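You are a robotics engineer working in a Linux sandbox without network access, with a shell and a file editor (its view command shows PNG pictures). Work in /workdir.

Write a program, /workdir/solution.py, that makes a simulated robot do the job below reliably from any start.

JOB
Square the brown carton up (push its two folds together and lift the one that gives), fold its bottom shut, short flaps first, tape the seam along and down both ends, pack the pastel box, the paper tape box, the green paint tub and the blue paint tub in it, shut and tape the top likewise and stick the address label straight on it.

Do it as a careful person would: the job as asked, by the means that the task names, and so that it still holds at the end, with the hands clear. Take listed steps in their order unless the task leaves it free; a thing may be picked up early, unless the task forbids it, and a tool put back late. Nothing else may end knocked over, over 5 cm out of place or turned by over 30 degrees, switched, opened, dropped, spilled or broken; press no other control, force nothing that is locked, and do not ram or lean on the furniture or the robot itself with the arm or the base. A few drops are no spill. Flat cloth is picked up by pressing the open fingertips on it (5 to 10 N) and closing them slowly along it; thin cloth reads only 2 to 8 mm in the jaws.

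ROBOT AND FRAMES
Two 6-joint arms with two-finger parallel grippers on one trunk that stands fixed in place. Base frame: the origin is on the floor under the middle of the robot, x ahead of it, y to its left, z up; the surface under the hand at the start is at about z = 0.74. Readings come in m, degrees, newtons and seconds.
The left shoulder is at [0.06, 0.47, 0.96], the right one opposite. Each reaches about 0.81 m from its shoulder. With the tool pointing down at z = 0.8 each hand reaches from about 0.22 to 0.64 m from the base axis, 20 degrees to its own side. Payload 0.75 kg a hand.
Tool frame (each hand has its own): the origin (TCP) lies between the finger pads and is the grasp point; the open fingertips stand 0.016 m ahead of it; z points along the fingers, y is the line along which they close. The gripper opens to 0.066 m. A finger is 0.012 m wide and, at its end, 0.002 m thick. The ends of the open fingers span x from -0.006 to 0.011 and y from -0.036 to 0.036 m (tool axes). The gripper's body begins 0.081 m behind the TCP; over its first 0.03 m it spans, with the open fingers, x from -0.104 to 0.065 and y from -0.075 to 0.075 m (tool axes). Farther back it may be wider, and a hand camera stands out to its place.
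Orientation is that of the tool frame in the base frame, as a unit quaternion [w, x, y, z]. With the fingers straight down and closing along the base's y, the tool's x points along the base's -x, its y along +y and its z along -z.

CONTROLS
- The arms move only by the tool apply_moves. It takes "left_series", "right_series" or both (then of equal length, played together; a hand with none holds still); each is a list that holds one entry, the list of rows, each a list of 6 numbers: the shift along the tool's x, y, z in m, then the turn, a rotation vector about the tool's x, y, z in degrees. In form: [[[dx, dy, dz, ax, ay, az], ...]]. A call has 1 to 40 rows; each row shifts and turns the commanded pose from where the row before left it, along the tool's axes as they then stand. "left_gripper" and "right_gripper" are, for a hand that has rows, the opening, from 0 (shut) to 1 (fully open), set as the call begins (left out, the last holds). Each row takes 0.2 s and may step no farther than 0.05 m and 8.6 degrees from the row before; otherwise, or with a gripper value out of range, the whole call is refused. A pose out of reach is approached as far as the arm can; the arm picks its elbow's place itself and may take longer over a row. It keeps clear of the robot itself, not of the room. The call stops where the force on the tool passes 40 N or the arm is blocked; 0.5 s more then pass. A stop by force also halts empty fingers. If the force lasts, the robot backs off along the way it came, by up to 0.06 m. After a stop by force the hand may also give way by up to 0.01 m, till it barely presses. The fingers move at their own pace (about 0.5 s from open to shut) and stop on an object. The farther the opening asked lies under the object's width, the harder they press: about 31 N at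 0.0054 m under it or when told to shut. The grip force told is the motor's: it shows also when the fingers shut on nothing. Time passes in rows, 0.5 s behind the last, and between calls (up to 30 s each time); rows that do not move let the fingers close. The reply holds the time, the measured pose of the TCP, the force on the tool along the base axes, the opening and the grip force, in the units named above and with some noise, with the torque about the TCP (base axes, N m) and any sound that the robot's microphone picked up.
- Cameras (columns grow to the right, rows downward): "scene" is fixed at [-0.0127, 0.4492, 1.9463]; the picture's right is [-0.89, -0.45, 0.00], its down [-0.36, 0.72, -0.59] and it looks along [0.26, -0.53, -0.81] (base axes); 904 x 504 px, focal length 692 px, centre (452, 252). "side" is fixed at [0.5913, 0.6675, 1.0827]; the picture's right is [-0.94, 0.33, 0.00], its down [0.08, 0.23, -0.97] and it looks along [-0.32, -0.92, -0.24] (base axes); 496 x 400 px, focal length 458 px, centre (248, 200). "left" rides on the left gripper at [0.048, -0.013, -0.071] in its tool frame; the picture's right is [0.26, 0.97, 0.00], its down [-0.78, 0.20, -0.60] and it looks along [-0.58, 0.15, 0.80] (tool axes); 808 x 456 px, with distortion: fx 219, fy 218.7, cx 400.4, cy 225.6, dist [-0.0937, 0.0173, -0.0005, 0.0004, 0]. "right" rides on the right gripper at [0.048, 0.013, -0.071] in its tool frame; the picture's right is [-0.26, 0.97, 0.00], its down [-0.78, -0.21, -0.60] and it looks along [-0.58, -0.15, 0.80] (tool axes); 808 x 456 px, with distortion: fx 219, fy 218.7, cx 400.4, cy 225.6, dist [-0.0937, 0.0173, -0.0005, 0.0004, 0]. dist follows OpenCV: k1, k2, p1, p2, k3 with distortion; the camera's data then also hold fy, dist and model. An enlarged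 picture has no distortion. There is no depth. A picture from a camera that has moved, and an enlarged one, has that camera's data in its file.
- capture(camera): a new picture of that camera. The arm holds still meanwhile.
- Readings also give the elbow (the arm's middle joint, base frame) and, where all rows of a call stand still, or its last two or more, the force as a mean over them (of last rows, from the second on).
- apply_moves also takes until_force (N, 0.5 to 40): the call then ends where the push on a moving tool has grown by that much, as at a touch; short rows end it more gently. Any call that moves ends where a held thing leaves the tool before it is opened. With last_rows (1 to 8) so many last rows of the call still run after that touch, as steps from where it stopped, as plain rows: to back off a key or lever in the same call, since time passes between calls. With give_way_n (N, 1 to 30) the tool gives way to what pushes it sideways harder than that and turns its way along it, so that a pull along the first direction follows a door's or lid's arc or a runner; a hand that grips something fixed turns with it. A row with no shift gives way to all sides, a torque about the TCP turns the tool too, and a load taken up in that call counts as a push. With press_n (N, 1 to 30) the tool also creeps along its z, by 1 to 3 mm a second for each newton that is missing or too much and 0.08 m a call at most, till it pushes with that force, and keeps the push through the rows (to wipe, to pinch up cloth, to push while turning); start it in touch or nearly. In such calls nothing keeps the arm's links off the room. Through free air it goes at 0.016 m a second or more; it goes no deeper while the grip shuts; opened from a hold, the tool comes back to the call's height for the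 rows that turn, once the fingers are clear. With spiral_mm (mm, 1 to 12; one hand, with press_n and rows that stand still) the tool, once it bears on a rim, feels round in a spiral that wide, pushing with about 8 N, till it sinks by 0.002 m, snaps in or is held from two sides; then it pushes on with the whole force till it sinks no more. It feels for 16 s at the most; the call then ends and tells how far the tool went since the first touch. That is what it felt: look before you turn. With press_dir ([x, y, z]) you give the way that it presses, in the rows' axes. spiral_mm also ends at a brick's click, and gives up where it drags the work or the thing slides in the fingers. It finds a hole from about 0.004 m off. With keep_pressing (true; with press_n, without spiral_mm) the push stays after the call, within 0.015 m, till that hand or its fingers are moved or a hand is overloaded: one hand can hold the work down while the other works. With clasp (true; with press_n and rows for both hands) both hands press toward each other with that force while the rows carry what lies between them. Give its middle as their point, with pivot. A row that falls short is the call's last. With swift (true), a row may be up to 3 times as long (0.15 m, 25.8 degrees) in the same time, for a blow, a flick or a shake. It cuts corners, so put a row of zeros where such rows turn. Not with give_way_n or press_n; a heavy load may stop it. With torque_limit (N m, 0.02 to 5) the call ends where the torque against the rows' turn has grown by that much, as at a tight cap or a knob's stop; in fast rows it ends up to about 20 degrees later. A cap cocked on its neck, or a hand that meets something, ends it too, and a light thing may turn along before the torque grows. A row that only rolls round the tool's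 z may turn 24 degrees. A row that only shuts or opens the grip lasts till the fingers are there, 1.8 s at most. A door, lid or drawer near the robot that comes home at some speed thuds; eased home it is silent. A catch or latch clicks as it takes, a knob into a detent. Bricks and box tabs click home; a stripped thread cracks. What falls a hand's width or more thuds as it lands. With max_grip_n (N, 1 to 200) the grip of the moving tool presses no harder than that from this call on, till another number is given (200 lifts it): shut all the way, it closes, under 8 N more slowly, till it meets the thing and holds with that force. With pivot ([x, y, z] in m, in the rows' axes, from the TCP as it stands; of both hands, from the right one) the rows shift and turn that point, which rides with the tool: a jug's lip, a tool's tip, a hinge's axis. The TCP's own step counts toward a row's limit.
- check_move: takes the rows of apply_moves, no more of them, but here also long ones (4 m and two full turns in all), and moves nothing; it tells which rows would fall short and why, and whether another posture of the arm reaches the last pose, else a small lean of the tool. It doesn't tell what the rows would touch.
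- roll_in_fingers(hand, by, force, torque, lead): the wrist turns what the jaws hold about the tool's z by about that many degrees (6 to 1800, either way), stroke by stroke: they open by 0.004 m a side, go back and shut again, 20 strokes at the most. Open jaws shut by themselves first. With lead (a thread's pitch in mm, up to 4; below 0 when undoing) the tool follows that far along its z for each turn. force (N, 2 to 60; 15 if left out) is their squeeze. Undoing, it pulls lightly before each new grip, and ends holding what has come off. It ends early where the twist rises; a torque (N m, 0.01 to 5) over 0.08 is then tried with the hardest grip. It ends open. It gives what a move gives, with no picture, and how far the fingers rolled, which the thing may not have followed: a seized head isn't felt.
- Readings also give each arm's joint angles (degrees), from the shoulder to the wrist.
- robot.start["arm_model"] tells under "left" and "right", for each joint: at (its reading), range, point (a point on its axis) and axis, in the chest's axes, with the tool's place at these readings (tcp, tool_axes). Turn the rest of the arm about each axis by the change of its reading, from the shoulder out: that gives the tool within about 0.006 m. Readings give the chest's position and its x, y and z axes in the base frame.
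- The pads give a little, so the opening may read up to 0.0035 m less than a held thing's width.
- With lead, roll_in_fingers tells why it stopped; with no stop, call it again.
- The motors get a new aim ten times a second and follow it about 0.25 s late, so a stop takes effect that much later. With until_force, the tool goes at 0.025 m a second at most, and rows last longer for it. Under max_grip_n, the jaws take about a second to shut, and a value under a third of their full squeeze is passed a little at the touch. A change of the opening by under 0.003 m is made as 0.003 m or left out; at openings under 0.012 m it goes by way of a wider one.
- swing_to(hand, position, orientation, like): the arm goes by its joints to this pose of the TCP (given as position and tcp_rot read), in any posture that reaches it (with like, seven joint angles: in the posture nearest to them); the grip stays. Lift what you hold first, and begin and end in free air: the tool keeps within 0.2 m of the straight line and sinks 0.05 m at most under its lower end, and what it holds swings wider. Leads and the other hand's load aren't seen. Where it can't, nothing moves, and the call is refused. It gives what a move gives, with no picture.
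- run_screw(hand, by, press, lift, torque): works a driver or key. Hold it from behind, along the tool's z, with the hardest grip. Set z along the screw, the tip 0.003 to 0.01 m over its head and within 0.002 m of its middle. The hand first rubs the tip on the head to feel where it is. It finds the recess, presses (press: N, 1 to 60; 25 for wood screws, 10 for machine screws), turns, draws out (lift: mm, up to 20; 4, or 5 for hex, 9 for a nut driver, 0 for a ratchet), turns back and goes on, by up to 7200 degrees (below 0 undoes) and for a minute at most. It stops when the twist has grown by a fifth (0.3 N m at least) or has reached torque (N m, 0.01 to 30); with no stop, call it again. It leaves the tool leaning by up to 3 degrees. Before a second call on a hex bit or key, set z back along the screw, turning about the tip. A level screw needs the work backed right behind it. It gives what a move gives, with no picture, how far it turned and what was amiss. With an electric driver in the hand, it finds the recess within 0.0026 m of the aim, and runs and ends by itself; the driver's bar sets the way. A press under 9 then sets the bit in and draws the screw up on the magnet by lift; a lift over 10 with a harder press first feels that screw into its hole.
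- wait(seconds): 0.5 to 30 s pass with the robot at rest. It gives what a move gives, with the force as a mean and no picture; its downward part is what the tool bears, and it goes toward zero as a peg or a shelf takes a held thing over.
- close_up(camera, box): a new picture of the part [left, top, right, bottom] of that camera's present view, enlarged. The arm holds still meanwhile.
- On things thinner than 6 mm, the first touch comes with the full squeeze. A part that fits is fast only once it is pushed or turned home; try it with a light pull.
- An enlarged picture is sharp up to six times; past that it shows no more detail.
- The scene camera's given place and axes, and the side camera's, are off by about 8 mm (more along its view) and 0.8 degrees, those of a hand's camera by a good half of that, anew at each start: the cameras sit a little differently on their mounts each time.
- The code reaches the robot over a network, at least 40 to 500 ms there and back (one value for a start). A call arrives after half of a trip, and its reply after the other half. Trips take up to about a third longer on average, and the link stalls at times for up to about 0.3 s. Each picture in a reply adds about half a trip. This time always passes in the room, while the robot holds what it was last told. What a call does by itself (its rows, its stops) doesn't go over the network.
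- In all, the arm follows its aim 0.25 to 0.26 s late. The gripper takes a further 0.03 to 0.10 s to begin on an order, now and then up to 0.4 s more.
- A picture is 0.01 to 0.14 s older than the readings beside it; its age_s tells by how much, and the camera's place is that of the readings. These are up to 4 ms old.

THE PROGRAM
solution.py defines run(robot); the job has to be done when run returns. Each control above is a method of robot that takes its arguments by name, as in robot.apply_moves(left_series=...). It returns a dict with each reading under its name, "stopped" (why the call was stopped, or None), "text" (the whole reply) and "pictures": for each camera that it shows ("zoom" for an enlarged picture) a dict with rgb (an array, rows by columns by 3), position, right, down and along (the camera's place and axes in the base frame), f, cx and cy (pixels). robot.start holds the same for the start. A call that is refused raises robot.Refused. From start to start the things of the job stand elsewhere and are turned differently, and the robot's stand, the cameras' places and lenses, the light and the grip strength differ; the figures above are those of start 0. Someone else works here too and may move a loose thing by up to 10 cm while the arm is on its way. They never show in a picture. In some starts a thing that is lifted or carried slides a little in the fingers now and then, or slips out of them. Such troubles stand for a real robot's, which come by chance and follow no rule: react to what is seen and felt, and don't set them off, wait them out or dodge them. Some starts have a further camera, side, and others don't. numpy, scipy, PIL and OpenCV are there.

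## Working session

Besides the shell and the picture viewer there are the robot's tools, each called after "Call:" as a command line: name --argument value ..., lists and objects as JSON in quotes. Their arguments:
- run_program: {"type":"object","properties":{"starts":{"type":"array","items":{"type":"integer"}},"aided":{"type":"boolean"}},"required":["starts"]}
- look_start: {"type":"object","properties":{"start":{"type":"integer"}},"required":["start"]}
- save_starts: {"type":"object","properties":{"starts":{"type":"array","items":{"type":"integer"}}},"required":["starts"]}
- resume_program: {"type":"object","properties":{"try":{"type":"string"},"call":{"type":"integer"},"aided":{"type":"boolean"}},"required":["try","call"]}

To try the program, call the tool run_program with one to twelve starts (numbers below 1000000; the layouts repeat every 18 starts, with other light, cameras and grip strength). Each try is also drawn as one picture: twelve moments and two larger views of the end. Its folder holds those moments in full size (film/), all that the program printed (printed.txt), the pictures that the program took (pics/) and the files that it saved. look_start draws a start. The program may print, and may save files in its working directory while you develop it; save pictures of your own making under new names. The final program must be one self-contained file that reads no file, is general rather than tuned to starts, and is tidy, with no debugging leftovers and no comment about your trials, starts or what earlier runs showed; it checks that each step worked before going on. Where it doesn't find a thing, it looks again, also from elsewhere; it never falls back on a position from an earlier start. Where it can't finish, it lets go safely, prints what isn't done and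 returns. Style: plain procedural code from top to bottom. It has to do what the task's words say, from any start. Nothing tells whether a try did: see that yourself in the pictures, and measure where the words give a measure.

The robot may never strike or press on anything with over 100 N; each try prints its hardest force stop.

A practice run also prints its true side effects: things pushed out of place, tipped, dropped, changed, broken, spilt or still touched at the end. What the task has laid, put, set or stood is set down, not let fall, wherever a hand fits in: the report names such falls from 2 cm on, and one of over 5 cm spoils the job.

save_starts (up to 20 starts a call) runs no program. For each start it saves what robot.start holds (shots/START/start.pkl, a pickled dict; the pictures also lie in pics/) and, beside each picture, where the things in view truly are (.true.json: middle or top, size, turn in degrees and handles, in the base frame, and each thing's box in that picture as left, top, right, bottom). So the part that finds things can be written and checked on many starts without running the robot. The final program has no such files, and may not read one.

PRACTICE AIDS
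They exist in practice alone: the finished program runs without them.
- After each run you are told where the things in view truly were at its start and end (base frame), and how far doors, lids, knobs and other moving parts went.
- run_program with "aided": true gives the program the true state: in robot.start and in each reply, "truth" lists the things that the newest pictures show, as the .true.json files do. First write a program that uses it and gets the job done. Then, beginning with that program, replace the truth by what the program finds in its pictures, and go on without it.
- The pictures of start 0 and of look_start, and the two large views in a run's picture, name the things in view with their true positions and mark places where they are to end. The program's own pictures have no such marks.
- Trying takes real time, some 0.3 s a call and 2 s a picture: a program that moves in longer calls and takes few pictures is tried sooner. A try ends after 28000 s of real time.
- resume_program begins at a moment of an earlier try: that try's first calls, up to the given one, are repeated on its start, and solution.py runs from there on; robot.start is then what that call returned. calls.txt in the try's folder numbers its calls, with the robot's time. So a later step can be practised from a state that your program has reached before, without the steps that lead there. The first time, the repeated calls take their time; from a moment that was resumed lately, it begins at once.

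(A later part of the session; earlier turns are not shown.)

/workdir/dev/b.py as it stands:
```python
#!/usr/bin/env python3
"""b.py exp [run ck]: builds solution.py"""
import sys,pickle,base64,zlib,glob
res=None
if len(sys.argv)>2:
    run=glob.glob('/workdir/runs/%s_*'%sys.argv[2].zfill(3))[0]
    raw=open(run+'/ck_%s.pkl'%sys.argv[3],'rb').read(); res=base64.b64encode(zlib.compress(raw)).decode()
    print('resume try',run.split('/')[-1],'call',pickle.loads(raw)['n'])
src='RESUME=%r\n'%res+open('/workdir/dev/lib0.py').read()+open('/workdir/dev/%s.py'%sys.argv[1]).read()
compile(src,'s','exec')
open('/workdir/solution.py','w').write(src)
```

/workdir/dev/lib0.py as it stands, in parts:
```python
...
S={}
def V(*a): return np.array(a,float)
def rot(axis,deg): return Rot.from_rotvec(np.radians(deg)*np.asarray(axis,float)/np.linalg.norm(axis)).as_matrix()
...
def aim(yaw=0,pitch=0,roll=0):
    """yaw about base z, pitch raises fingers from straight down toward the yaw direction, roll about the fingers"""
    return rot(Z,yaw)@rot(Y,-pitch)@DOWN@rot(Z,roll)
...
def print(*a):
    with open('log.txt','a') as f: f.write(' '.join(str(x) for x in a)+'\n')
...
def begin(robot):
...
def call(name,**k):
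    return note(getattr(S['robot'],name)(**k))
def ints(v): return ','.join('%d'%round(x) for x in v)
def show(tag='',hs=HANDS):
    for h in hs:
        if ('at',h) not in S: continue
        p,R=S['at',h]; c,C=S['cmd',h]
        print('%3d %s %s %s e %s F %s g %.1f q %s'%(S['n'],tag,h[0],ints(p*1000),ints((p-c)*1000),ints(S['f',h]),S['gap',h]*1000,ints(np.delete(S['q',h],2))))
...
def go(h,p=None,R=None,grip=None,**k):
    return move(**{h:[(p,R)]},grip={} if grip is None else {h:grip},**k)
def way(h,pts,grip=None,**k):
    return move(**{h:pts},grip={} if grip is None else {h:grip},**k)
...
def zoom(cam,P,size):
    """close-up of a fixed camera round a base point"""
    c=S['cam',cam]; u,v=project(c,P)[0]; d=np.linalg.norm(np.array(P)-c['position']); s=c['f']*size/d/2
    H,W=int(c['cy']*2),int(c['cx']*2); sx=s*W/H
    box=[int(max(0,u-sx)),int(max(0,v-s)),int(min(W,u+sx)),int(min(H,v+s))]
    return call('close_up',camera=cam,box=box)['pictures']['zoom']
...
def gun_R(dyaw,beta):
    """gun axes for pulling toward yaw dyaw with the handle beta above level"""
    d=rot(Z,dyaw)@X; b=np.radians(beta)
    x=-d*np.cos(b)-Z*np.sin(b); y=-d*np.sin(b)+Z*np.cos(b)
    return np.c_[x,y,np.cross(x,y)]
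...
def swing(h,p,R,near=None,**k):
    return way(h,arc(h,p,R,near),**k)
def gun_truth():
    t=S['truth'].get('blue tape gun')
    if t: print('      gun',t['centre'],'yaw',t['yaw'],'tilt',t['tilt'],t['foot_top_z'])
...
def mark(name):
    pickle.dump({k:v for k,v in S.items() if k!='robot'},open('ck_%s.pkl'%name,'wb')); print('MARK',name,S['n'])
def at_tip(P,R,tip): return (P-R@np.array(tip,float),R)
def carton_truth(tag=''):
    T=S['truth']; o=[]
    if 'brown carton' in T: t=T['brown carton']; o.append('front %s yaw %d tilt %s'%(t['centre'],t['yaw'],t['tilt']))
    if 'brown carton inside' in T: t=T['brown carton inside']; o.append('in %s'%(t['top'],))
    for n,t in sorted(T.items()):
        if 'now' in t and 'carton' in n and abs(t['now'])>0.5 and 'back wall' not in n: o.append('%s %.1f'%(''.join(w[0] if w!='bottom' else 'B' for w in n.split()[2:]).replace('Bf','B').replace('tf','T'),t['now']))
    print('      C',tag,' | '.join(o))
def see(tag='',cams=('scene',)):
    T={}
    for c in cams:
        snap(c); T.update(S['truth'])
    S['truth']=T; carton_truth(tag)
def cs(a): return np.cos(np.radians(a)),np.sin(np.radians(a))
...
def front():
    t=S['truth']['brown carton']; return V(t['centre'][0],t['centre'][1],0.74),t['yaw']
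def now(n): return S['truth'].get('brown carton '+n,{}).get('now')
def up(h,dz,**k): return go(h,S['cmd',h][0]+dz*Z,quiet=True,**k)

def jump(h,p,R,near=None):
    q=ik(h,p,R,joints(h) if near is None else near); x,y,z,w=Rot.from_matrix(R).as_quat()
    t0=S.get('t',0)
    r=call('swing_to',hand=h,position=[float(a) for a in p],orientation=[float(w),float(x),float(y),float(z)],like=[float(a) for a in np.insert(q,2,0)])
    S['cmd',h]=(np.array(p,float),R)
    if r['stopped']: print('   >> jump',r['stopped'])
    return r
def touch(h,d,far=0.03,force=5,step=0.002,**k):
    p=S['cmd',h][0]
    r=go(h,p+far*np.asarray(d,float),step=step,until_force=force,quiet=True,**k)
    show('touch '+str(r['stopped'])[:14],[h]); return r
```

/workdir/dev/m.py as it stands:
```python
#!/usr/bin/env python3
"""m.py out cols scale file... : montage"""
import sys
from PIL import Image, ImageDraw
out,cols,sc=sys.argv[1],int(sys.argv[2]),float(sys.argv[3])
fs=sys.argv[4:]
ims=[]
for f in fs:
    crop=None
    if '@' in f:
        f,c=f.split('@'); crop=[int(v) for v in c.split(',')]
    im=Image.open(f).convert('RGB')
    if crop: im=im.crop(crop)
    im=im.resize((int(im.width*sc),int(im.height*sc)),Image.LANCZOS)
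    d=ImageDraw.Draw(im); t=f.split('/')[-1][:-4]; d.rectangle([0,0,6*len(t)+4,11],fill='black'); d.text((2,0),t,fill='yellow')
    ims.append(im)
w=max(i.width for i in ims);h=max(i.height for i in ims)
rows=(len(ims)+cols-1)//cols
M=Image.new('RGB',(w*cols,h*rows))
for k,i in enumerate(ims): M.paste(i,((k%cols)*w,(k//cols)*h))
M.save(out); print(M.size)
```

View /workdir/pics/a.png

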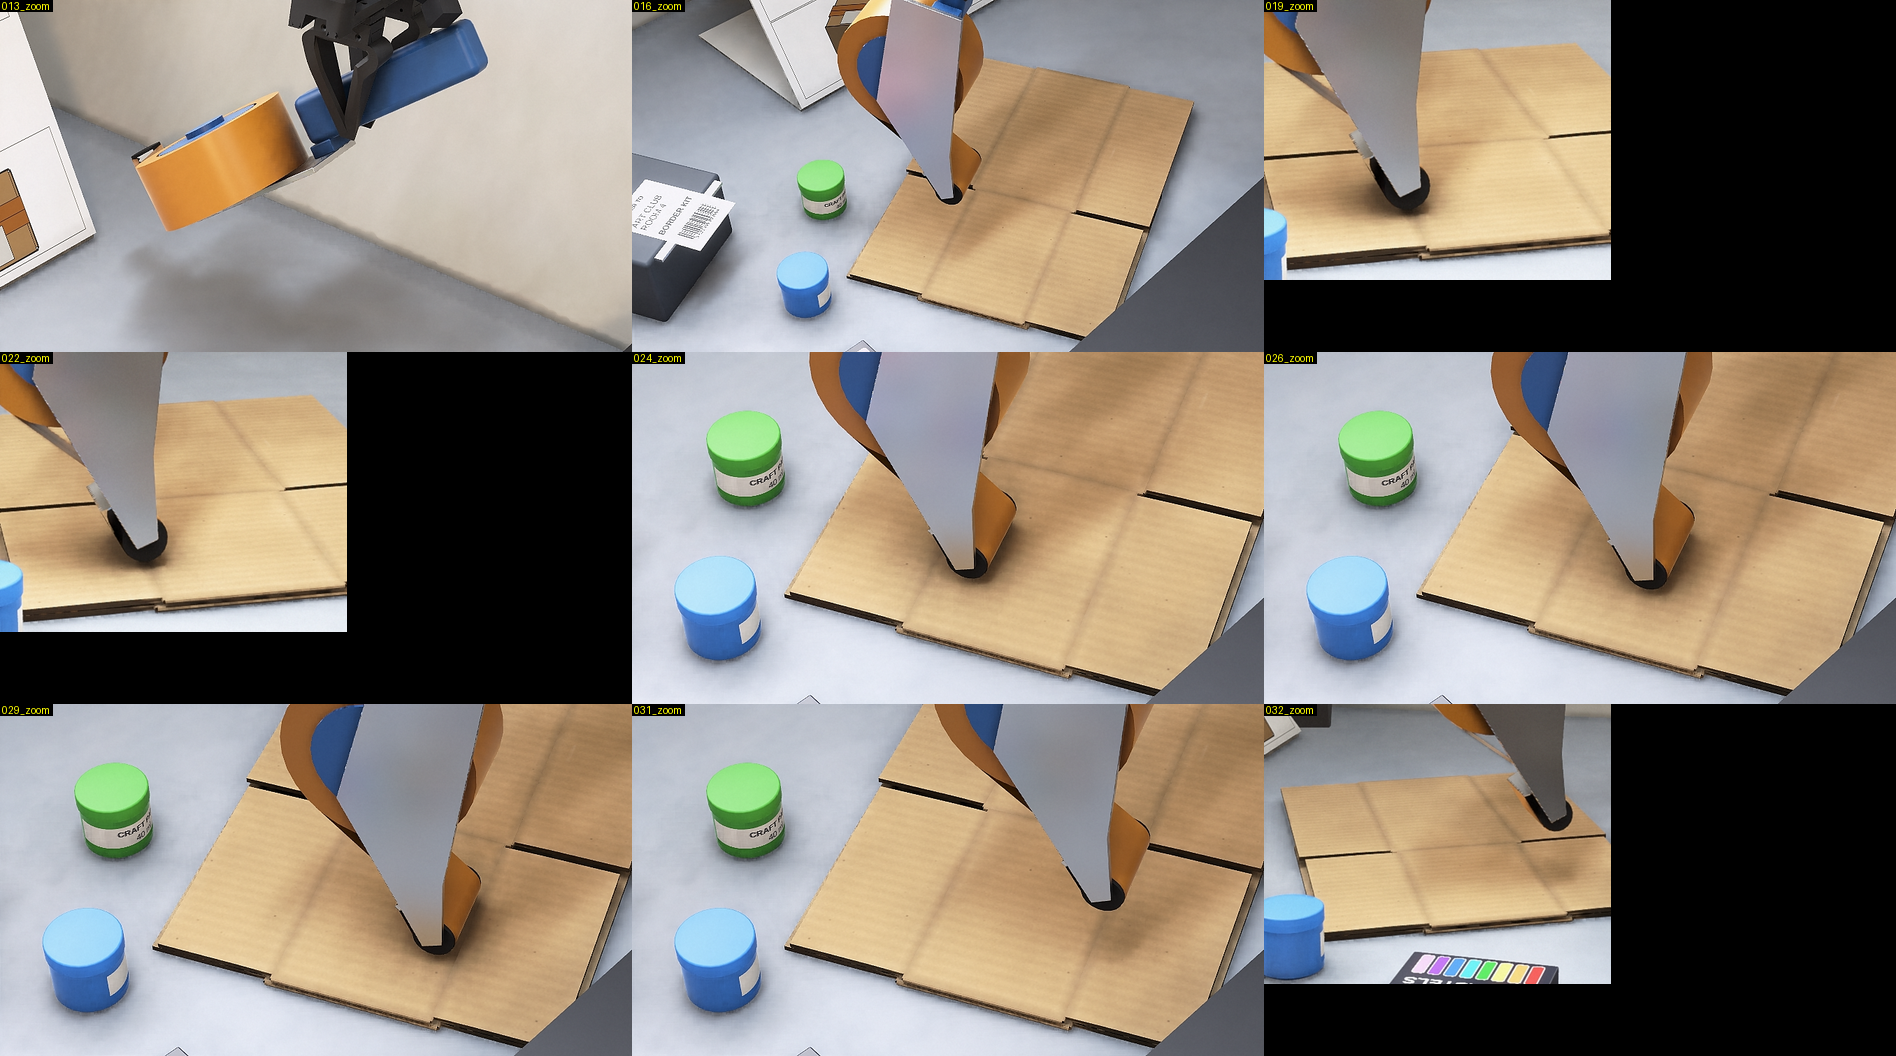

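```bash
cd /workdir; cat > dev/e10.py <<'EOF'
GAM=36
ROLLER=V(0.1415,-0.051,0.0); GRIP=V(-0.055,-0.015,0.0)
def tool_for(roller,G):
    return roller+G@(GRIP-ROLLER), G@aim(0,GAM)
def run(robot):
    begin(robot)
    v=rot(Z,24)@X; d=-v; P=V(0.339,-0.108,0.75)+0.01*v
    for be,deep in ((80,0.025),(105,0.015),(120,0.015),(135,0.015),(150,0.015)):
        print('beta',be)
        way('right',[tool_for(P+0.05*Z,gun_R(204,be)),tool_for(P+0.025*Z,gun_R(204,be))],step=0.02,quiet=True)
        touch('right',-Z,0.04,6)
        r=go('right',S['cmd','right'][0]-deep*Z,step=0.004,hold=8); zoom('side',P+0.02*Z,0.12); gun_truth()
        r=go('right',S['cmd','right'][0]+0.04*d,step=0.004,hold=2); zoom('side',P+0.02*Z,0.12); gun_truth()
        up('right',0.06,step=0.01); zoom('scene',P+0.03*Z,0.2); gun_truth()
EOF
python3 dev/b.py e10 23 b
```

```text
resume try 023_start7 call 14
```

Call:
resume_program --try "023_start7" --call 14 --aided true

```text
start 7: the program ran to its end; ended at 78 s after 40 calls; force stops 0; side effects: kit gun is still touched; picture: runs/024_start7/film.png
truly, at the start (base frame, m): brown carton middle [0.351, -0.136, 0.742], turned -66.0 degrees; pastel box middle [0.305, 0.077, 0.75], turned -4.0 degrees; brown carton inside top [0.311, -0.154, 0.813], turned -66.0 degrees; paper tape box middle [0.4, 0.196, 0.755], turned -26.0 degrees; green paint tub middle [0.51, -0.047, 0.76], turned -75.0 degrees; blue paint tub middle [0.429, 0.042, 0.76], turned 22.0 degrees; address label middle [0.535, 0.093, 0.815], turned -66.0 degrees; brown carton back wall middle [0.407, -0.264, 0.751], turned to 178.0 degrees (shut 90.0, open 0.0); brown carton back top flap middle [0.486, -0.23, 0.751], turned to 0.0 degrees (shut 90.0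, open 0.0); brown carton back bottom flap middle [0.328, -0.299, 0.751], turned to 0.0 degrees (shut 90.0, open 0.0); brown carton front top flap middle [0.431, -0.102, 0.742], turned to 0.0 degrees (shut 90.0, open 0.0); brown carton left wall middle [0.339, -0.108, 0.748], turned to 2.0 degrees (shut 90.0, open 0.0); brown carton front bottom flap middle [0.272, -0.17, 0.742], turned to 0.0 degrees (shut 90.0, open 0.0); brown carton left top flap middle [0.415, -0.076, 0.748], turned to 0.0 degrees (shut 90.0, open 0.0); blue tape gun middle [0.437, -0.494, 0.769], turned 4.0 degrees; brown carton left bottom flap middle [0.264, -0.141, 0.748], turned to 0.0 degrees (shut 90.0, open 0.0)
truly, at the end (base frame, m): brown carton middle [0.351, -0.136, 0.742], turned -67.0 degrees; pastel box middle [0.305, 0.077, 0.75], turned -4.0 degrees; brown carton inside top [0.311, -0.154, 0.813], turned -67.0 degrees; paper tape box middle [0.4, 0.196, 0.755], turned -26.0 degrees; green paint tub middle [0.51, -0.047, 0.76], turned -75.0 degrees; blue paint tub middle [0.429, 0.042, 0.76], turned 22.0 degrees; address label middle [0.535, 0.093, 0.815], turned -66.0 degrees; blue tape gun middle [0.392, -0.099, 0.931], turned -152.0 degrees; pink brush pen cap middle [0.267, 0.37, 0.768], turned -90.0 degrees; orange brush pen cap middle [0.267, 0.33, 0.768], turned -90.0 degrees; brown carton left top flap middle [0.415, -0.076, 0.748], turned to 0.0 degrees (shut 90.0, open 0.0); blue brush pen cap middle [0.267, 0.41, 0.768], turned -90.0 degrees; green brush pen cap middle [0.267, 0.29, 0.768], turned -90.0 degrees; brown carton front top flap middle [0.431, -0.102, 0.742], turned to 0.0 degrees (shut 90.0, open 0.0); brown carton left wall middle [0.339, -0.109, 0.748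], turned to 2.0 degrees (shut 90.0, open 0.0); red brush pen cap middle [0.267, 0.45, 0.768], turned -90.0 degrees
truly, parts that move: brown carton back wall turns from 90 (shut) to 0 (open) degrees: 178 at the start, 178 to 178 on the way, 178 at the end; brown carton back top flap turns from 90 (shut) to 0 (open) degrees: 0 at the start, 0 to 0 on the way, 0 at the end; brown carton back bottom flap turns from 90 (shut) to 0 (open) degrees: 0 at the start, 0 to 0 on the way, 0 at the end; brown carton front top flap turns from 90 (shut) to 0 (open) degrees: 0 at the start, 0 to 0 on the way, 0 at the end; brown carton left wall turns from 90 (shut) to 0 (open) degrees: 2 at the start, 2 to 2 on the way, 2 at the end; brown carton front bottom flap turns from 90 (shut) to 0 (open) degrees: 0 at the start, 0 to 0 on the way, 0 at the end; brown carton left top flap turns from 90 (shut) to 0 (open) degrees: 0 at the start, 0 to 0 on the way, 0 at the end; brown carton left bottom flap turns from 90 (shut) to 0 (open) degrees: 0 at the start, 0 to 0 on the way, 0 at the end
```

```bash
cd /workdir; cat runs/024_start7/log.txt | cut -c1-150; python3 dev/m.py pics/a.png 3 0.6 runs/024_start7/pics/*zoom.png
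```

```text
beta 80
   >> stopped in row 11 (right hand): the force on the tool changed by as much as was asked; the []
 16 touch stopped in row r 351,-104,960 e 0,0,0 F -1,1,0 g 21.7 q 32,16,105,64,61,58
 17  r 352,-98,959 e 2,6,24 F 4,2,18 g 21.7 q 32,17,106,67,60,55
      gun [0.387, -0.09, 0.912] yaw 35.0 tilt 93 [0.747, 1.077]
 19  r 318,-112,956 e 4,8,21 F 10,7,15 g 22.0 q 33,11,115,70,58,49
      gun [0.359, -0.104, 0.912] yaw 23.0 tilt 89 [0.747, 1.078]
      gun [0.344, -0.117, 0.931] yaw 9.0 tilt 87 [0.768, 1.094]
beta 105
   >> stopped in row 4 (right hand): the force on the tool changed by as much as was asked; the  []
 24 touch stopped in row r 426,-68,950 e 0,0,0 F -4,-2,-3 g 21.7 q 30,42,64,55,85,93
 25  r 426,-68,942 e 1,1,7 F 5,2,3 g 21.7 q 30,42,65,55,84,92
      gun [0.438, -0.072, 0.89] yaw -151.0 tilt 89 [0.726, 1.053]
 27  r 391,-83,936 e 2,1,1 F 17,9,2 g 21.7 q 30,35,79,57,80,88
      gun [0.4, -0.091, 0.884] yaw -148.0 tilt 88 [0.718, 1.05]
      gun [0.397, -0.094, 0.925] yaw -144.0 tilt 87 [0.759, 1.091]
beta 120
   >>  ['right hand out of reach, approached as far as the arm can: row 5 (row 5: the arm is stretched; short by 0.005 m and 1.0 degrees)']
   >> stopped in row 5 (right hand): the force on the tool changed by as much as was asked; the  []
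 32 touch stopped in row r 464,-54,950 e 0,0,0 F -14,-8,-2 g 21.7 q 29,67,16,60,105,123
 33  r 463,-53,926 e 0,0,-9 F 14,7,-3 g 21.7 q 29,67,22,59,103,119
      gun [0.459, -0.068, 0.877] yaw -150.0 tilt 89 [0.711, 1.042]
 35  r 426,-71,915 e -1,-1,-20 F 26,14,-8 g 21.7 q 30,52,54,57,94,106
      gun [0.422, -0.084, 0.865] yaw -151.0 tilt 89 [0.7, 1.03]
      gun [0.422, -0.085, 0.92] yaw -150.0 tilt 88 [0.755, 1.085]
beta 135
   >>  ['right hand out of reach, approached as far as the arm can: row 3 (row 3: joint 2 at its end (1 is at the shoulder); short by 0.013 m and 2.0 
   >> stopped in row 5 (right hand): the force on the tool changed by as much as was asked; the  []
 40 touch stopped in row r 452,-56,950 e 0,0,0 F -11,-6,-4 g 21.7 q 30,68,16,62,108,128
 41  r 451,-56,916 e -2,-1,-19 F 29,16,-8 g 21.7 q 30,67,25,60,105,122
      gun [0.441, -0.074, 0.868] yaw -151.0 tilt 89 [0.707, 1.029]
 43  r 417,-74,919 e 1,-2,-16 F 26,14,-8 g 21.7 q 30,52,55,58,97,110
      gun [0.407, -0.089, 0.871] yaw -152.0 tilt 89 [0.709, 1.032]
      gun [0.407, -0.091, 0.925] yaw -151.0 tilt 89 [0.764, 1.086]
beta 150
   >>  ['right hand out of reach, approached as far as the arm can: row 3 (row 3: the arm is stretched; short by 0.009 m and 1.0 degrees)']
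   >> stopped in row 4 (right hand): the force on the tool changed by as much as was asked; the  []
 48 touch stopped in row r 444,-60,945 e 0,0,0 F 14,9,-4 g 21.7 q 29,68,19,64,110,133
 49  r 445,-60,933 e 1,0,2 F 14,8,-4 g 21.7 q 29,68,21,63,109,130
      gun [0.43, -0.08, 0.887] yaw -152.0 tilt 90 [0.73, 1.043]
 51  r 410,-78,923 e 3,-2,-8 F 26,14,-9 g 21.7 q 30,53,54,60,101,116
      gun [0.395, -0.096, 0.877] yaw -153.0 tilt 90 [0.721, 1.032]
      gun [0.392, -0.099, 0.93] yaw -152.0 tilt 89 [0.775, 1.086]
(1626, 1510)
```

View /workdir/pics/a.png

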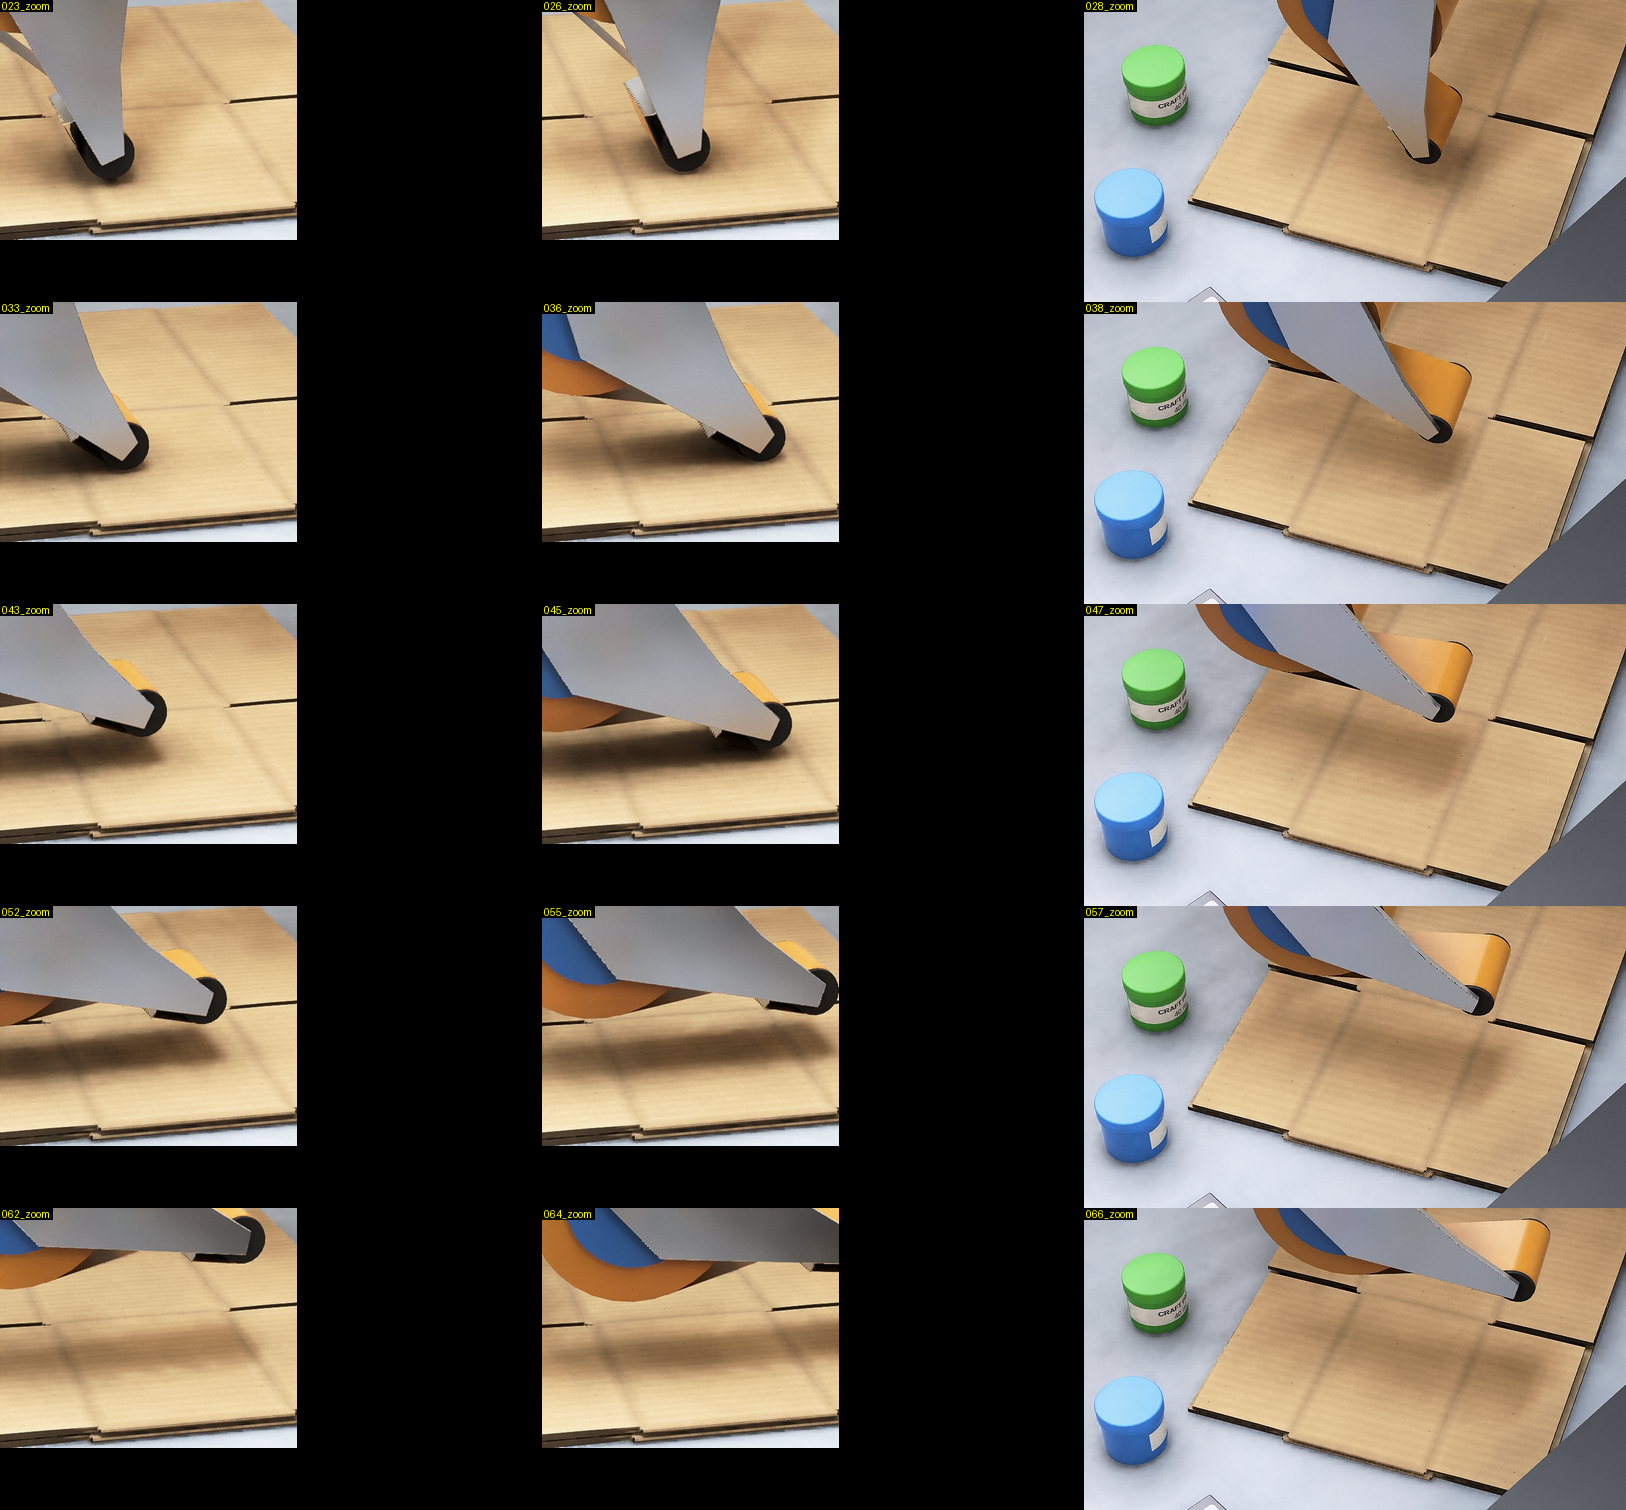

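```bash
cd /workdir
cat > dev/e11.py <<'EOF'
def run(robot):
    begin(robot)
    c,yaw=front(); u=rot(Z,yaw)@X; v=np.cross(Z,u); c=c-0.01*u
    RR=aim(yaw+180,48,90); D=RR[:,2]
    def at(th,deep=0.0):
        co,si=cs(th); K=c+(0.103+0.133*co)*u+(0.007+0.133*si)*Z
        return (K+(0.004+deep)*D,RR)
    th=now('left wall')
    way('right',[(S['cmd','right'][0]+0.04*Z,None)],quiet=True,grip=0.04)
    swing('right',*at(th,-0.06),quiet=True); go('right',*at(th,-0.005),step=0.01,hold=1); carton_truth('near'); zoom('side',c+0.1*u+0.07*Z,0.3)
    for t in (45,60,75):
        go('right',*at(t,0.008),step=0.008,hold=1); carton_truth('R %d'%t)
    zoom('side',c+0.1*u+0.07*Z,0.3)
    go('right',S['cmd','right'][0]-0.008*Z,step=0.004,hold=1); carton_truth('down')
    go('left',S['cmd','left'][0]-0.06*u+0.03*Z,step=0.01); carton_truth('no fence')
    mark('a')
    for top,T in ((90,30),(105,10),(120,10),(130,10)):
        way('right',[(at(t,0.004)[0]-0.008*Z,RR) for t in np.linspace(80,top,5)],step=0.006,hold=1); carton_truth('over %d'%top); zoom('side',c+0.07*Z,0.3)
        call('wait',seconds=T); carton_truth('held')
        way('right',[(at(t,0.004)[0]-0.008*Z,RR) for t in np.linspace(top,70,5)],step=0.006,quiet=True); carton_truth('back')
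        go('right',*at(65,-0.04),step=0.006,quiet=True); see('rest')
        if now('left wall')>84: break
        th=now('left wall'); c,yaw=front(); u=rot(Z,yaw)@X; c=c-0.01*u
        way('right',[at(th,-0.04),at(th,0.004)],step=0.008,quiet=True); go('right',S['cmd','right'][0]-0.008*Z,step=0.004,hold=1); carton_truth('again')
    call('wait',seconds=20); see('20s')
    mark('b')
EOF
python3 dev/b.py e11 21 a
```

```text
resume try 021_start7 call 42
```

Call:
resume_program --try "021_start7" --call 42 --aided true

```text
start 7: the program ran to its end; ended at 256 s after 46 calls; force stops 0; side effects: kit carton back is still touched; kit paint blue is still touched; kit pastels is still touched; picture: runs/025_start7/film.png
truly, at the start (base frame, m): brown carton middle [0.351, -0.136, 0.742], turned -66.0 degrees; pastel box middle [0.305, 0.077, 0.75], turned -4.0 degrees; brown carton inside top [0.311, -0.154, 0.813], turned -66.0 degrees; paper tape box middle [0.4, 0.196, 0.755], turned -26.0 degrees; green paint tub middle [0.51, -0.047, 0.76], turned -75.0 degrees; blue paint tub middle [0.429, 0.042, 0.76], turned 22.0 degrees; address label middle [0.535, 0.093, 0.815], turned -66.0 degrees; brown carton back wall middle [0.407, -0.264, 0.751], turned to 178.0 degrees (shut 90.0, open 0.0); brown carton back top flap middle [0.486, -0.23, 0.751], turned to 0.0 degrees (shut 90.0, open 0.0); brown carton back bottom flap middle [0.328, -0.299, 0.751], turned to 0.0 degrees (shut 90.0, open 0.0); brown carton front top flap middle [0.431, -0.102, 0.742], turned to 0.0 degrees (shut 90.0, open 0.0); brown carton left wall middle [0.339, -0.108, 0.748], turned to 2.0 degrees (shut 90.0, open 0.0); brown carton front bottom flap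 middle [0.272, -0.17, 0.742], turned to 0.0 degrees (shut 90.0, open 0.0); brown carton left top flap middle [0.415, -0.076, 0.748], turned to 0.0 degrees (shut 90.0, open 0.0); blue tape gun middle [0.437, -0.494, 0.769], turned 4.0 degrees; brown carton left bottom flap middle [0.264, -0.141, 0.748], turned to 0.0 degrees (shut 90.0, open 0.0)
truly, at the end (base frame, m): brown carton middle [0.325, -0.034, 0.745], turned -91.0 degrees; pastel box middle [0.065, 0.208, 0.843], turned -91.0 degrees; brown carton inside top [0.28, -0.035, 0.817], turned -91.0 degrees; paper tape box middle [0.4, 0.196, 0.755], turned -26.0 degrees; green paint tub middle [0.51, -0.047, 0.76], turned -75.0 degrees; blue paint tub middle [0.067, 0.115, 0.853], turned -19.0 degrees; address label middle [0.535, 0.093, 0.815], turned -66.0 degrees; brown carton right wall middle [0.322, -0.204, 0.742], turned to 2.0 degrees (shut 90.0, open 0.0); brown carton left wall middle [0.326, -0.004, 0.753], turned to 2.0 degrees (shut 90.0, open 0.0); brown carton back wall middle [0.322, -0.174, 0.749], turned to 178.0 degrees (shut 90.0, open 0.0); brown carton left bottom flap middle [0.243, -0.002, 0.753], turned to 0.0 degrees (shut 90.0, open 0.0); brown carton right top flap middle [0.404, -0.205, 0.742], turned to 0.0 degrees (shut 90.0, open 0.0); brown carton right bottom flap middle [0.239, -0.202, 0.742], turned to 0.0 degrees (shut 90.0, open 0.0); brown carton back top flap middle [0.409, -0.175, 0.749], turned to 0.0 degrees (shut 90.0, open 0.0); brown carton front bottom flap middle [0.239, -0.032, 0.746], turned to 0.4 degrees (shut 90.0, open 0.0); brown carton back bottom flap middle [0.236, -0.172, 0.749], turned to 0.0 degrees (shut 90.0, open 0.0)
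truly, parts that move: brown carton back wall turns from 90 (shut) to 0 (open) degrees: 178 at the start, 151.5 to 178 on the way, 178 at the end; brown carton back top flap turns from 90 (shut) to 0 (open) degrees: 0 at the start, 0 to 0 on the way, 0 at the end; brown carton back bottom flap turns from 90 (shut) to 0 (open) degrees: 0 at the start, 0 to 0 on the way, 0 at the end; brown carton front top flap turns from 90 (shut) to 0 (open) degrees: 0 at the start, 0 to 1.2 on the way, 0.6 at the end; brown carton left wall turns from 90 (shut) to 0 (open) degrees: 2 at the start, 2 to 28.5 on the way, 2 at the end; brown carton front bottom flap turns from 90 (shut) to 0 (open) degrees: 0 at the start, 0 to 0.4 on the way, 0.4 at the end; brown carton left top flap turns from 90 (shut) to 0 (open) degrees: 0 at the start, 0 to 0 on the way, 0 at the end; brown carton left bottom flap turns from 90 (shut) to 0 (open) degrees: 0 at the start, 0 to 0 on the way, 0 at the end
```

```bash
cd /workdir; cat runs/025_start7/log.txt | cut -c1-150 | head -24; python3 dev/m.py pics/a.png 3 0.8 $(ls runs/025_start7/pics/*zoom.png | head -3)
```

```text
 45  r 342,-313,824 e 7,16,13 F 5,-2,5 g 39.9 q 1,20,134,67,55,-60
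      C near front [0.321, -0.114, 0.743] yaw -86 tilt 0 | in [0.276, -0.117, 0.814] | lw 21.9 | rw 21.9
 47  r 333,-281,837 e 0,15,4 F 10,0,-7 g 39.9 q 8,17,134,69,54,-54
      C R 45 front [0.321, -0.114, 0.743] yaw -86 tilt 0 | in [0.276, -0.117, 0.814] | lw 21.5 | rw 21.5
 48  r 327,-256,856 e -5,13,2 F -2,-3,-8 g 39.9 q 13,13,134,70,53,-47
      C R 60 front [0.321, -0.114, 0.743] yaw -86 tilt 0 | in [0.276, -0.117, 0.814] | lw 21.5 | rw 21.5
 49  r 323,-225,868 e -6,12,1 F -2,-2,-8 g 39.9 q 19,11,133,71,50,-41
      C R 75 front [0.32, -0.114, 0.743] yaw -86 tilt 0 | in [0.276, -0.118, 0.814] | lw 21.5 | rw 21.5
 51  r 327,-223,869 e -3,14,10 F -5,-3,3 g 39.9 q 19,11,132,72,50,-43
      C down front [0.32, -0.114, 0.743] yaw -86 tilt 0 | in [0.276, -0.118, 0.814] | lw 21.5 | rw 21.5
 52  l 286,55,769 e -2,-1,-10 F 5,-10,-10 g 0.0 q 53,32,118,102,22,-63
      C no fence front [0.32, -0.114, 0.742] yaw -86 tilt 0 | in [0.276, -0.117, 0.813] | lw 21.5 | rw 21.5
MARK a 52
 53  r 321,-193,874 e -6,13,8 F -6,-4,0 g 39.9 q 25,11,131,74,47,-39
      C over 90 front [0.32, -0.114, 0.742] yaw -86 tilt 0 | in [0.276, -0.117, 0.813] | fT 1.1 | lw 21.5 | rw 21.5
      C held front [0.32, -0.114, 0.742] yaw -86 tilt 0 | in [0.276, -0.117, 0.813] | fT 1.1 | lw 21.5 | rw 21.5
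      C back front [0.32, -0.114, 0.742] yaw -86 tilt 0 | in [0.276, -0.117, 0.813] | lw 21.5 | rw 21.5
      C rest front [0.32, -0.114, 0.742] yaw -86 tilt 0 | in [0.276, -0.117, 0.813] | lw 21.5 | rw 21.5
 60  r 337,-308,794 e 2,17,11 F -4,-1,7 g 39.9 q 2,25,134,72,53,-66
      C again front [0.319, -0.099, 0.763] yaw -86 tilt 12 | in [0.275, -0.118, 0.833] | lw 19.1 | rw 19.1
 61  r 319,-155,873 e -5,12,11 F -9,-7,3 g 39.9 q 32,13,128,78,43,-37
      C over 105 front [0.319, -0.086, 0.742] yaw -87 tilt 0 | in [0.275, -0.088, 0.813] | lw 17.2 | rw 17.2
      C held front [0.319, -0.086, 0.742] yaw -87 tilt 0 | in [0.275, -0.088, 0.813] | fT 1.1 | lw 17.2 | rw 17.2
      C back front [0.319, -0.086, 0.742] yaw -87 tilt 0 | in [0.275, -0.088, 0.813] | lw 17.2 | rw 17.2
(1188, 320)
```

View /workdir/pics/a.png

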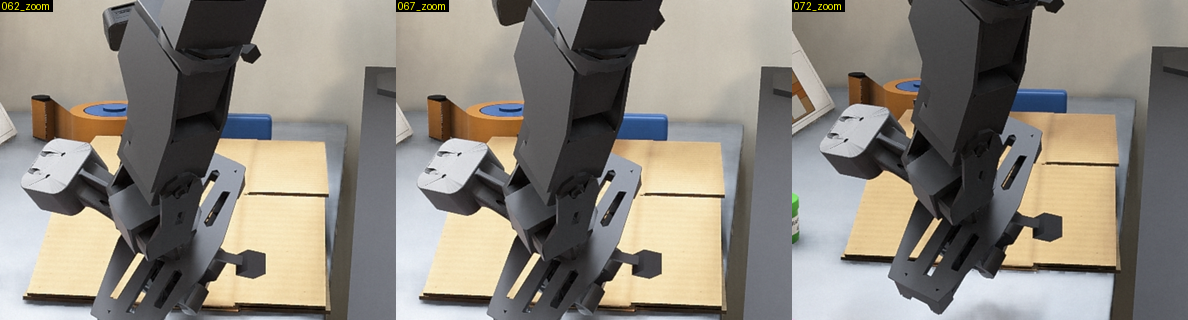

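```bash
cd /workdir; cat >> dev/lib0.py <<'EOF'

def fine(h,p,R,n=3,tol=0.002,**k):
    """go there, then close the loop on the reading (position and turn)"""
    go(h,p,R,quiet=True,hold=1,**k)
    for _ in range(n):
        a,A=S['at',h]; c,C=S['cmd',h]
        if np.linalg.norm(a-p)<tol: break
        go(h,c+(p-a),R@A.T@C,hold=1,quiet=True)
    show('fine %s'%ints((S['at',h][0]-p)*1000),[h])
EOF
cat > dev/e12.py <<'EOF'
def run(robot):
    begin(robot)
    c,yaw=front(); u=rot(Z,yaw)@X; v=np.cross(Z,u); c=c-0.015*v
    Lf=c-0.101*u; Rf=c+0.241*u; T=(0.002,0,0.015); P=Lf-0.004*u
    go('right',grip=0.066,max_grip_n=200,quiet=True); go('left',grip=0,max_grip_n=200,quiet=True)
    RL=aim(yaw,42,-65); RR=aim(yaw+180,20,90)
    TR=(0.002,0.033*np.sign(RR[:,1]@u),0.016)
    jump('left',*at_tip(P-0.006*u+0.06*Z,RL,T)); go('left',*at_tip(P-0.006*u+0.01*Z,RL,T),step=0.01)
    r=touch('left',-Z)
    jump('right',*at_tip(Rf+0.02*u+0.06*Z,RR,TR)); fine('right',*at_tip(Rf+0.02*u+0.015*Z,RR,TR),step=0.01)
    touch('right',-Z); carton_truth('touched')
    go('right',S['cmd','right'][0]+0.003*Z-0.02*u,step=0.005,hold=1)
    p=S['cmd','right'][0]
    way('right',[(p,None)]*10+[(p+0.03*Z,None)],step=0.005,press_n=22,press_dir=[float(a) for a in RR.T@-u]); carton_truth('opened')
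    c,yaw=front(); u=rot(Z,yaw)@X; c=c-0.015*v
    def at(th,dz=0):
        co,si=cs(th); return at_tip(c+(0.103+0.133*co)*u+(0.133*si+dz)*Z,RR,TR)
    for t in (30,45,60,75):
        go('right',*at(t,-0.01*t/75),step=0.008,hold=1); carton_truth('R %d'%t)
    go('right',*at(77,-0.03),step=0.004,hold=1); carton_truth('down'); zoom('scene',c+0.1*u+0.1*Z,0.3)
    go('left',S['cmd','left'][0]-0.06*u+0.03*Z,step=0.01); carton_truth('no fence')
    jump('left',V(0.25,0.3,0.95),aim(-40,20))
    mark('a')
    for top,W in ((90,30),(105,10),(120,10),(130,10)):
        way('right',[at(t,-0.03) for t in np.linspace(80,top,5)],step=0.006,hold=1); carton_truth('over %d'%top); zoom('scene',c+0.07*Z,0.3)
        call('wait',seconds=W); carton_truth('held')
        way('right',[at(t,-0.03) for t in np.linspace(top,75,5)],step=0.006,quiet=True); carton_truth('back')
        way('right',[at(t,-0.005) for t in (70,60,50)],step=0.006,quiet=True); see('rest')
        if now('left wall')>84: break
        go('left',*at_tip(P-0.006*u+0.01*Z,RL,T),quiet=True) if 0 else None
        th=now('left wall'); c,yaw=front(); u=rot(Z,yaw)@X; c=c-0.015*v
        way('right',[at(th,-0.005),at(th,-0.03)],step=0.005,hold=1); carton_truth('again')
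    call('wait',seconds=20); see('20s')
    mark('b')
EOF
python3 dev/b.py e12 18 a
```

```text
resume try 018_start7 call 26
```

Call:
resume_program --try "018_start7" --call 26 --aided true

```text
start 7: the program crashed; ended at 122 s after 24 calls; force stops 1, the hardest at 40 N; side effects: kit paint blue is still touched; kit pastels is still touched; picture: runs/026_start7/film.png
truly, at the start (base frame, m): brown carton middle [0.351, -0.136, 0.742], turned -66.0 degrees; pastel box middle [0.305, 0.077, 0.75], turned -4.0 degrees; brown carton inside top [0.311, -0.154, 0.813], turned -66.0 degrees; paper tape box middle [0.4, 0.196, 0.755], turned -26.0 degrees; green paint tub middle [0.51, -0.047, 0.76], turned -75.0 degrees; blue paint tub middle [0.429, 0.042, 0.76], turned 22.0 degrees; address label middle [0.535, 0.093, 0.815], turned -66.0 degrees; brown carton back wall middle [0.407, -0.264, 0.751], turned to 178.0 degrees (shut 90.0, open 0.0); brown carton back top flap middle [0.486, -0.23, 0.751], turned to 0.0 degrees (shut 90.0, open 0.0); brown carton back bottom flap middle [0.328, -0.299, 0.751], turned to 0.0 degrees (shut 90.0, open 0.0); brown carton front top flap middle [0.431, -0.102, 0.742], turned to 0.0 degrees (shut 90.0, open 0.0); brown carton left wall middle [0.339, -0.108, 0.748], turned to 2.0 degrees (shut 90.0, open 0.0); brown carton front bottom flap middle [0.272, -0.17, 0.742], turned to 0.0 degrees (shut 90.0, open 0.0); brown carton left top flap middle [0.415, -0.076, 0.748], turned to 0.0 degrees (shut 90.0, open 0.0); blue tape gun middle [0.437, -0.494, 0.769], turned 4.0 degrees; brown carton left bottom flap middle [0.264, -0.141, 0.748], turned to 0.0 degrees (shut 90.0, open 0.0)
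truly, at the end (base frame, m): brown carton middle [0.338, 0.03, 0.756], turned -62.0 degrees; pastel box middle [0.066, 0.208, 0.843], turned -91.0 degrees; brown carton inside top [0.29, 0.005, 0.821], turned -62.0 degrees; paper tape box middle [0.4, 0.197, 0.755], turned -26.0 degrees; green paint tub middle [0.511, -0.046, 0.76], turned -75.0 degrees; blue paint tub middle [0.068, 0.115, 0.853], turned -19.0 degrees; address label middle [0.535, 0.093, 0.815], turned -66.0 degrees; brown carton right bottom flap middle [0.339, -0.157, 0.77], turned to 1.2 degrees (shut 90.0, open 0.0); brown carton back bottom flap middle [0.316, -0.129, 0.797], turned to -0.3 degrees (shut 90.0, open 0.0); green brush pen cap middle [0.267, 0.29, 0.768], turned -90.0 degrees; orange brush pen cap middle [0.267, 0.33, 0.768], turned -90.0 degrees; pink brush pen cap middle [0.267, 0.37, 0.768], turned -90.0 degrees; brown carton right wall middle [0.412, -0.119, 0.78], turned to 20.5 degrees (shut 90.0, open 0.0); blue brush pen cap middle [0.267, 0.41, 0.768], turned -90.0 degrees; brown carton back wall middle [0.392, -0.09, 0.808], turned to 159.5 degrees (shut 90.0, open 0.0); cap board middle [0.267, 0.41, 0.751], turned -90.0 degrees
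truly, parts that move: brown carton back wall turns from 90 (shut) to 0 (open) degrees: 178 at the start, 124.6 to 178 on the way, 159.5 at the end; brown carton back top flap turns from 90 (shut) to 0 (open) degrees: 0 at the start, -0.7 to 0 on the way, -0.7 at the end; brown carton back bottom flap turns from 90 (shut) to 0 (open) degrees: 0 at the start, -0.3 to 0 on the way, -0.3 at the end; brown carton front top flap turns from 90 (shut) to 0 (open) degrees: 0 at the start, 0 to 0 on the way, -0 at the end; brown carton left wall turns from 90 (shut) to 0 (open) degrees: 2 at the start, 2 to 55.5 on the way, 28.9 at the end; brown carton front bottom flap turns from 90 (shut) to 0 (open) degrees: 0 at the start, 0 to 1.6 on the way, 1.6 at the end; brown carton left top flap turns from 90 (shut) to 0 (open) degrees: 0 at the start, 0 to 0 on the way, 0 at the end; brown carton left bottom flap turns from 90 (shut) to 0 (open) degrees: 0 at the start, 0 to 0 on the way, 0 at the end
Traceback (most recent call last):
  File "solution.py", line 251, in run
    if now('left wall')>84: break
       ^^^^^^^^^^^^^^^^^^^
TypeError: '>' not supported between instances of 'NoneType' and 'int'
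```

```bash
cd /workdir; cat runs/026_start7/log.txt | cut -c1-190 | head -34
```

```text
 30  l 291,-3,757 e -2,6,-5 F -3,8,7 g 0.0 q 57,39,106,99,18,-56
   >> stopped in row 6 (left hand): the force on the tool changed by as much as was asked; the c []
 31 touch stopped in row l 292,-4,749 e 0,0,0 F 0,1,-1 g 0.0 q 57,41,105,100,19,-57
 33 fine 1,-1,0 r 326,-364,781 e 1,-1,0 F 4,1,5 g 66.1 q 8,15,137,39,33,-31
   >> stopped in row 10 (right hand): the force on the tool changed by as much as was asked; the []
 34 touch stopped in row r 325,-364,766 e 0,0,0 F 0,0,0 g 65.4 q 8,18,137,42,31,-35
      C touched front [0.317, -0.128, 0.742] yaw -85 tilt 0 | in [0.272, -0.132, 0.814] | lw 2.0
 35  r 319,-345,766 e -5,-1,-3 F -1,-2,-1 g 66.1 q 12,18,137,42,30,-31
 36 stop r 318,-322,788 e -6,23,-12 F -2,-26,-10 g 66.1 q 18,14,136,35,32,-16
 36  r 318,-322,788 e 0,0,0 F -2,-26,-10 g 66.1 q 18,14,136,35,32,-16
      C opened front [0.319, -0.111, 0.748] yaw -86 tilt 3 | in [0.275, -0.109, 0.82] | lw 2.0
 37  r 316,-294,833 e -3,11,4 F -2,-7,-8 g 66.1 q 22,6,134,34,38,-10
      C R 30 front [0.321, -0.11, 0.753] yaw -86 tilt 6 | in [0.275, -0.106, 0.824] | lw 24.5
 38  r 317,-275,861 e -1,9,6 F -2,-9,-7 g 66.1 q 25,3,131,30,42,-2
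      C R 45 front [0.322, -0.109, 0.761] yaw -85 tilt 11 | in [0.275, -0.1, 0.831] | lw 29.6
 39  r 315,-246,885 e -1,10,11 F -3,-10,-1 g 66.1 q 30,1,128,28,44,6
      C R 60 front [0.322, -0.111, 0.759] yaw -85 tilt 9 | in [0.275, -0.103, 0.829] | fB 0.6 | lw 48.1
 40  r 321,-226,901 e 8,-2,16 F -4,-30,12 g 66.5 q 34,1,124,24,46,12
      C R 75 front [0.325, -0.109, 0.762] yaw -83 tilt 11 | in [0.279, -0.101, 0.832] | fB 0.8 | lw 55.5
   >> stopped in row 4 (right hand): the force on the tool passed its limit at 40 N (the reading []
 41 stop r 325,-227,902 e 12,-7,36 F 0,-6,2 g 66.1 q 33,1,124,24,45,11
      C down front [0.327, -0.109, 0.763] yaw -83 tilt 12 | in [0.28, -0.1, 0.833] | fB 0.8 | lw 54.6
 43  l 290,60,768 e -3,0,-10 F 6,-8,-10 g 0.0 q 52,32,118,103,21,-63
      C no fence front [0.321, -0.048, 0.78] yaw -82 tilt 11 | in [0.275, -0.041, 0.851] | fB 0.8 | lw 28.9
MARK a 44
 45  r 308,-190,871 e -3,0,2 F -10,-8,-1 g 66.1 q 40,8,122,25,42,18
      C over 90 front [0.338, 0.03, 0.756] yaw -62 tilt 8 | in [0.29, 0.005, 0.821] | bT -0.7 | rB 1.2
      C held front [0.338, 0.03, 0.756] yaw -62 tilt 8 | in [0.29, 0.005, 0.821] | bT -0.7 | fB 1.6
      C back front [0.338, 0.03, 0.756] yaw -62 tilt 8 | in [0.29, 0.005, 0.821] | bT -0.7
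      C rest front [0.338, 0.03, 0.756] yaw -62 tilt 8 | in [0.29, 0.005, 0.821]
```

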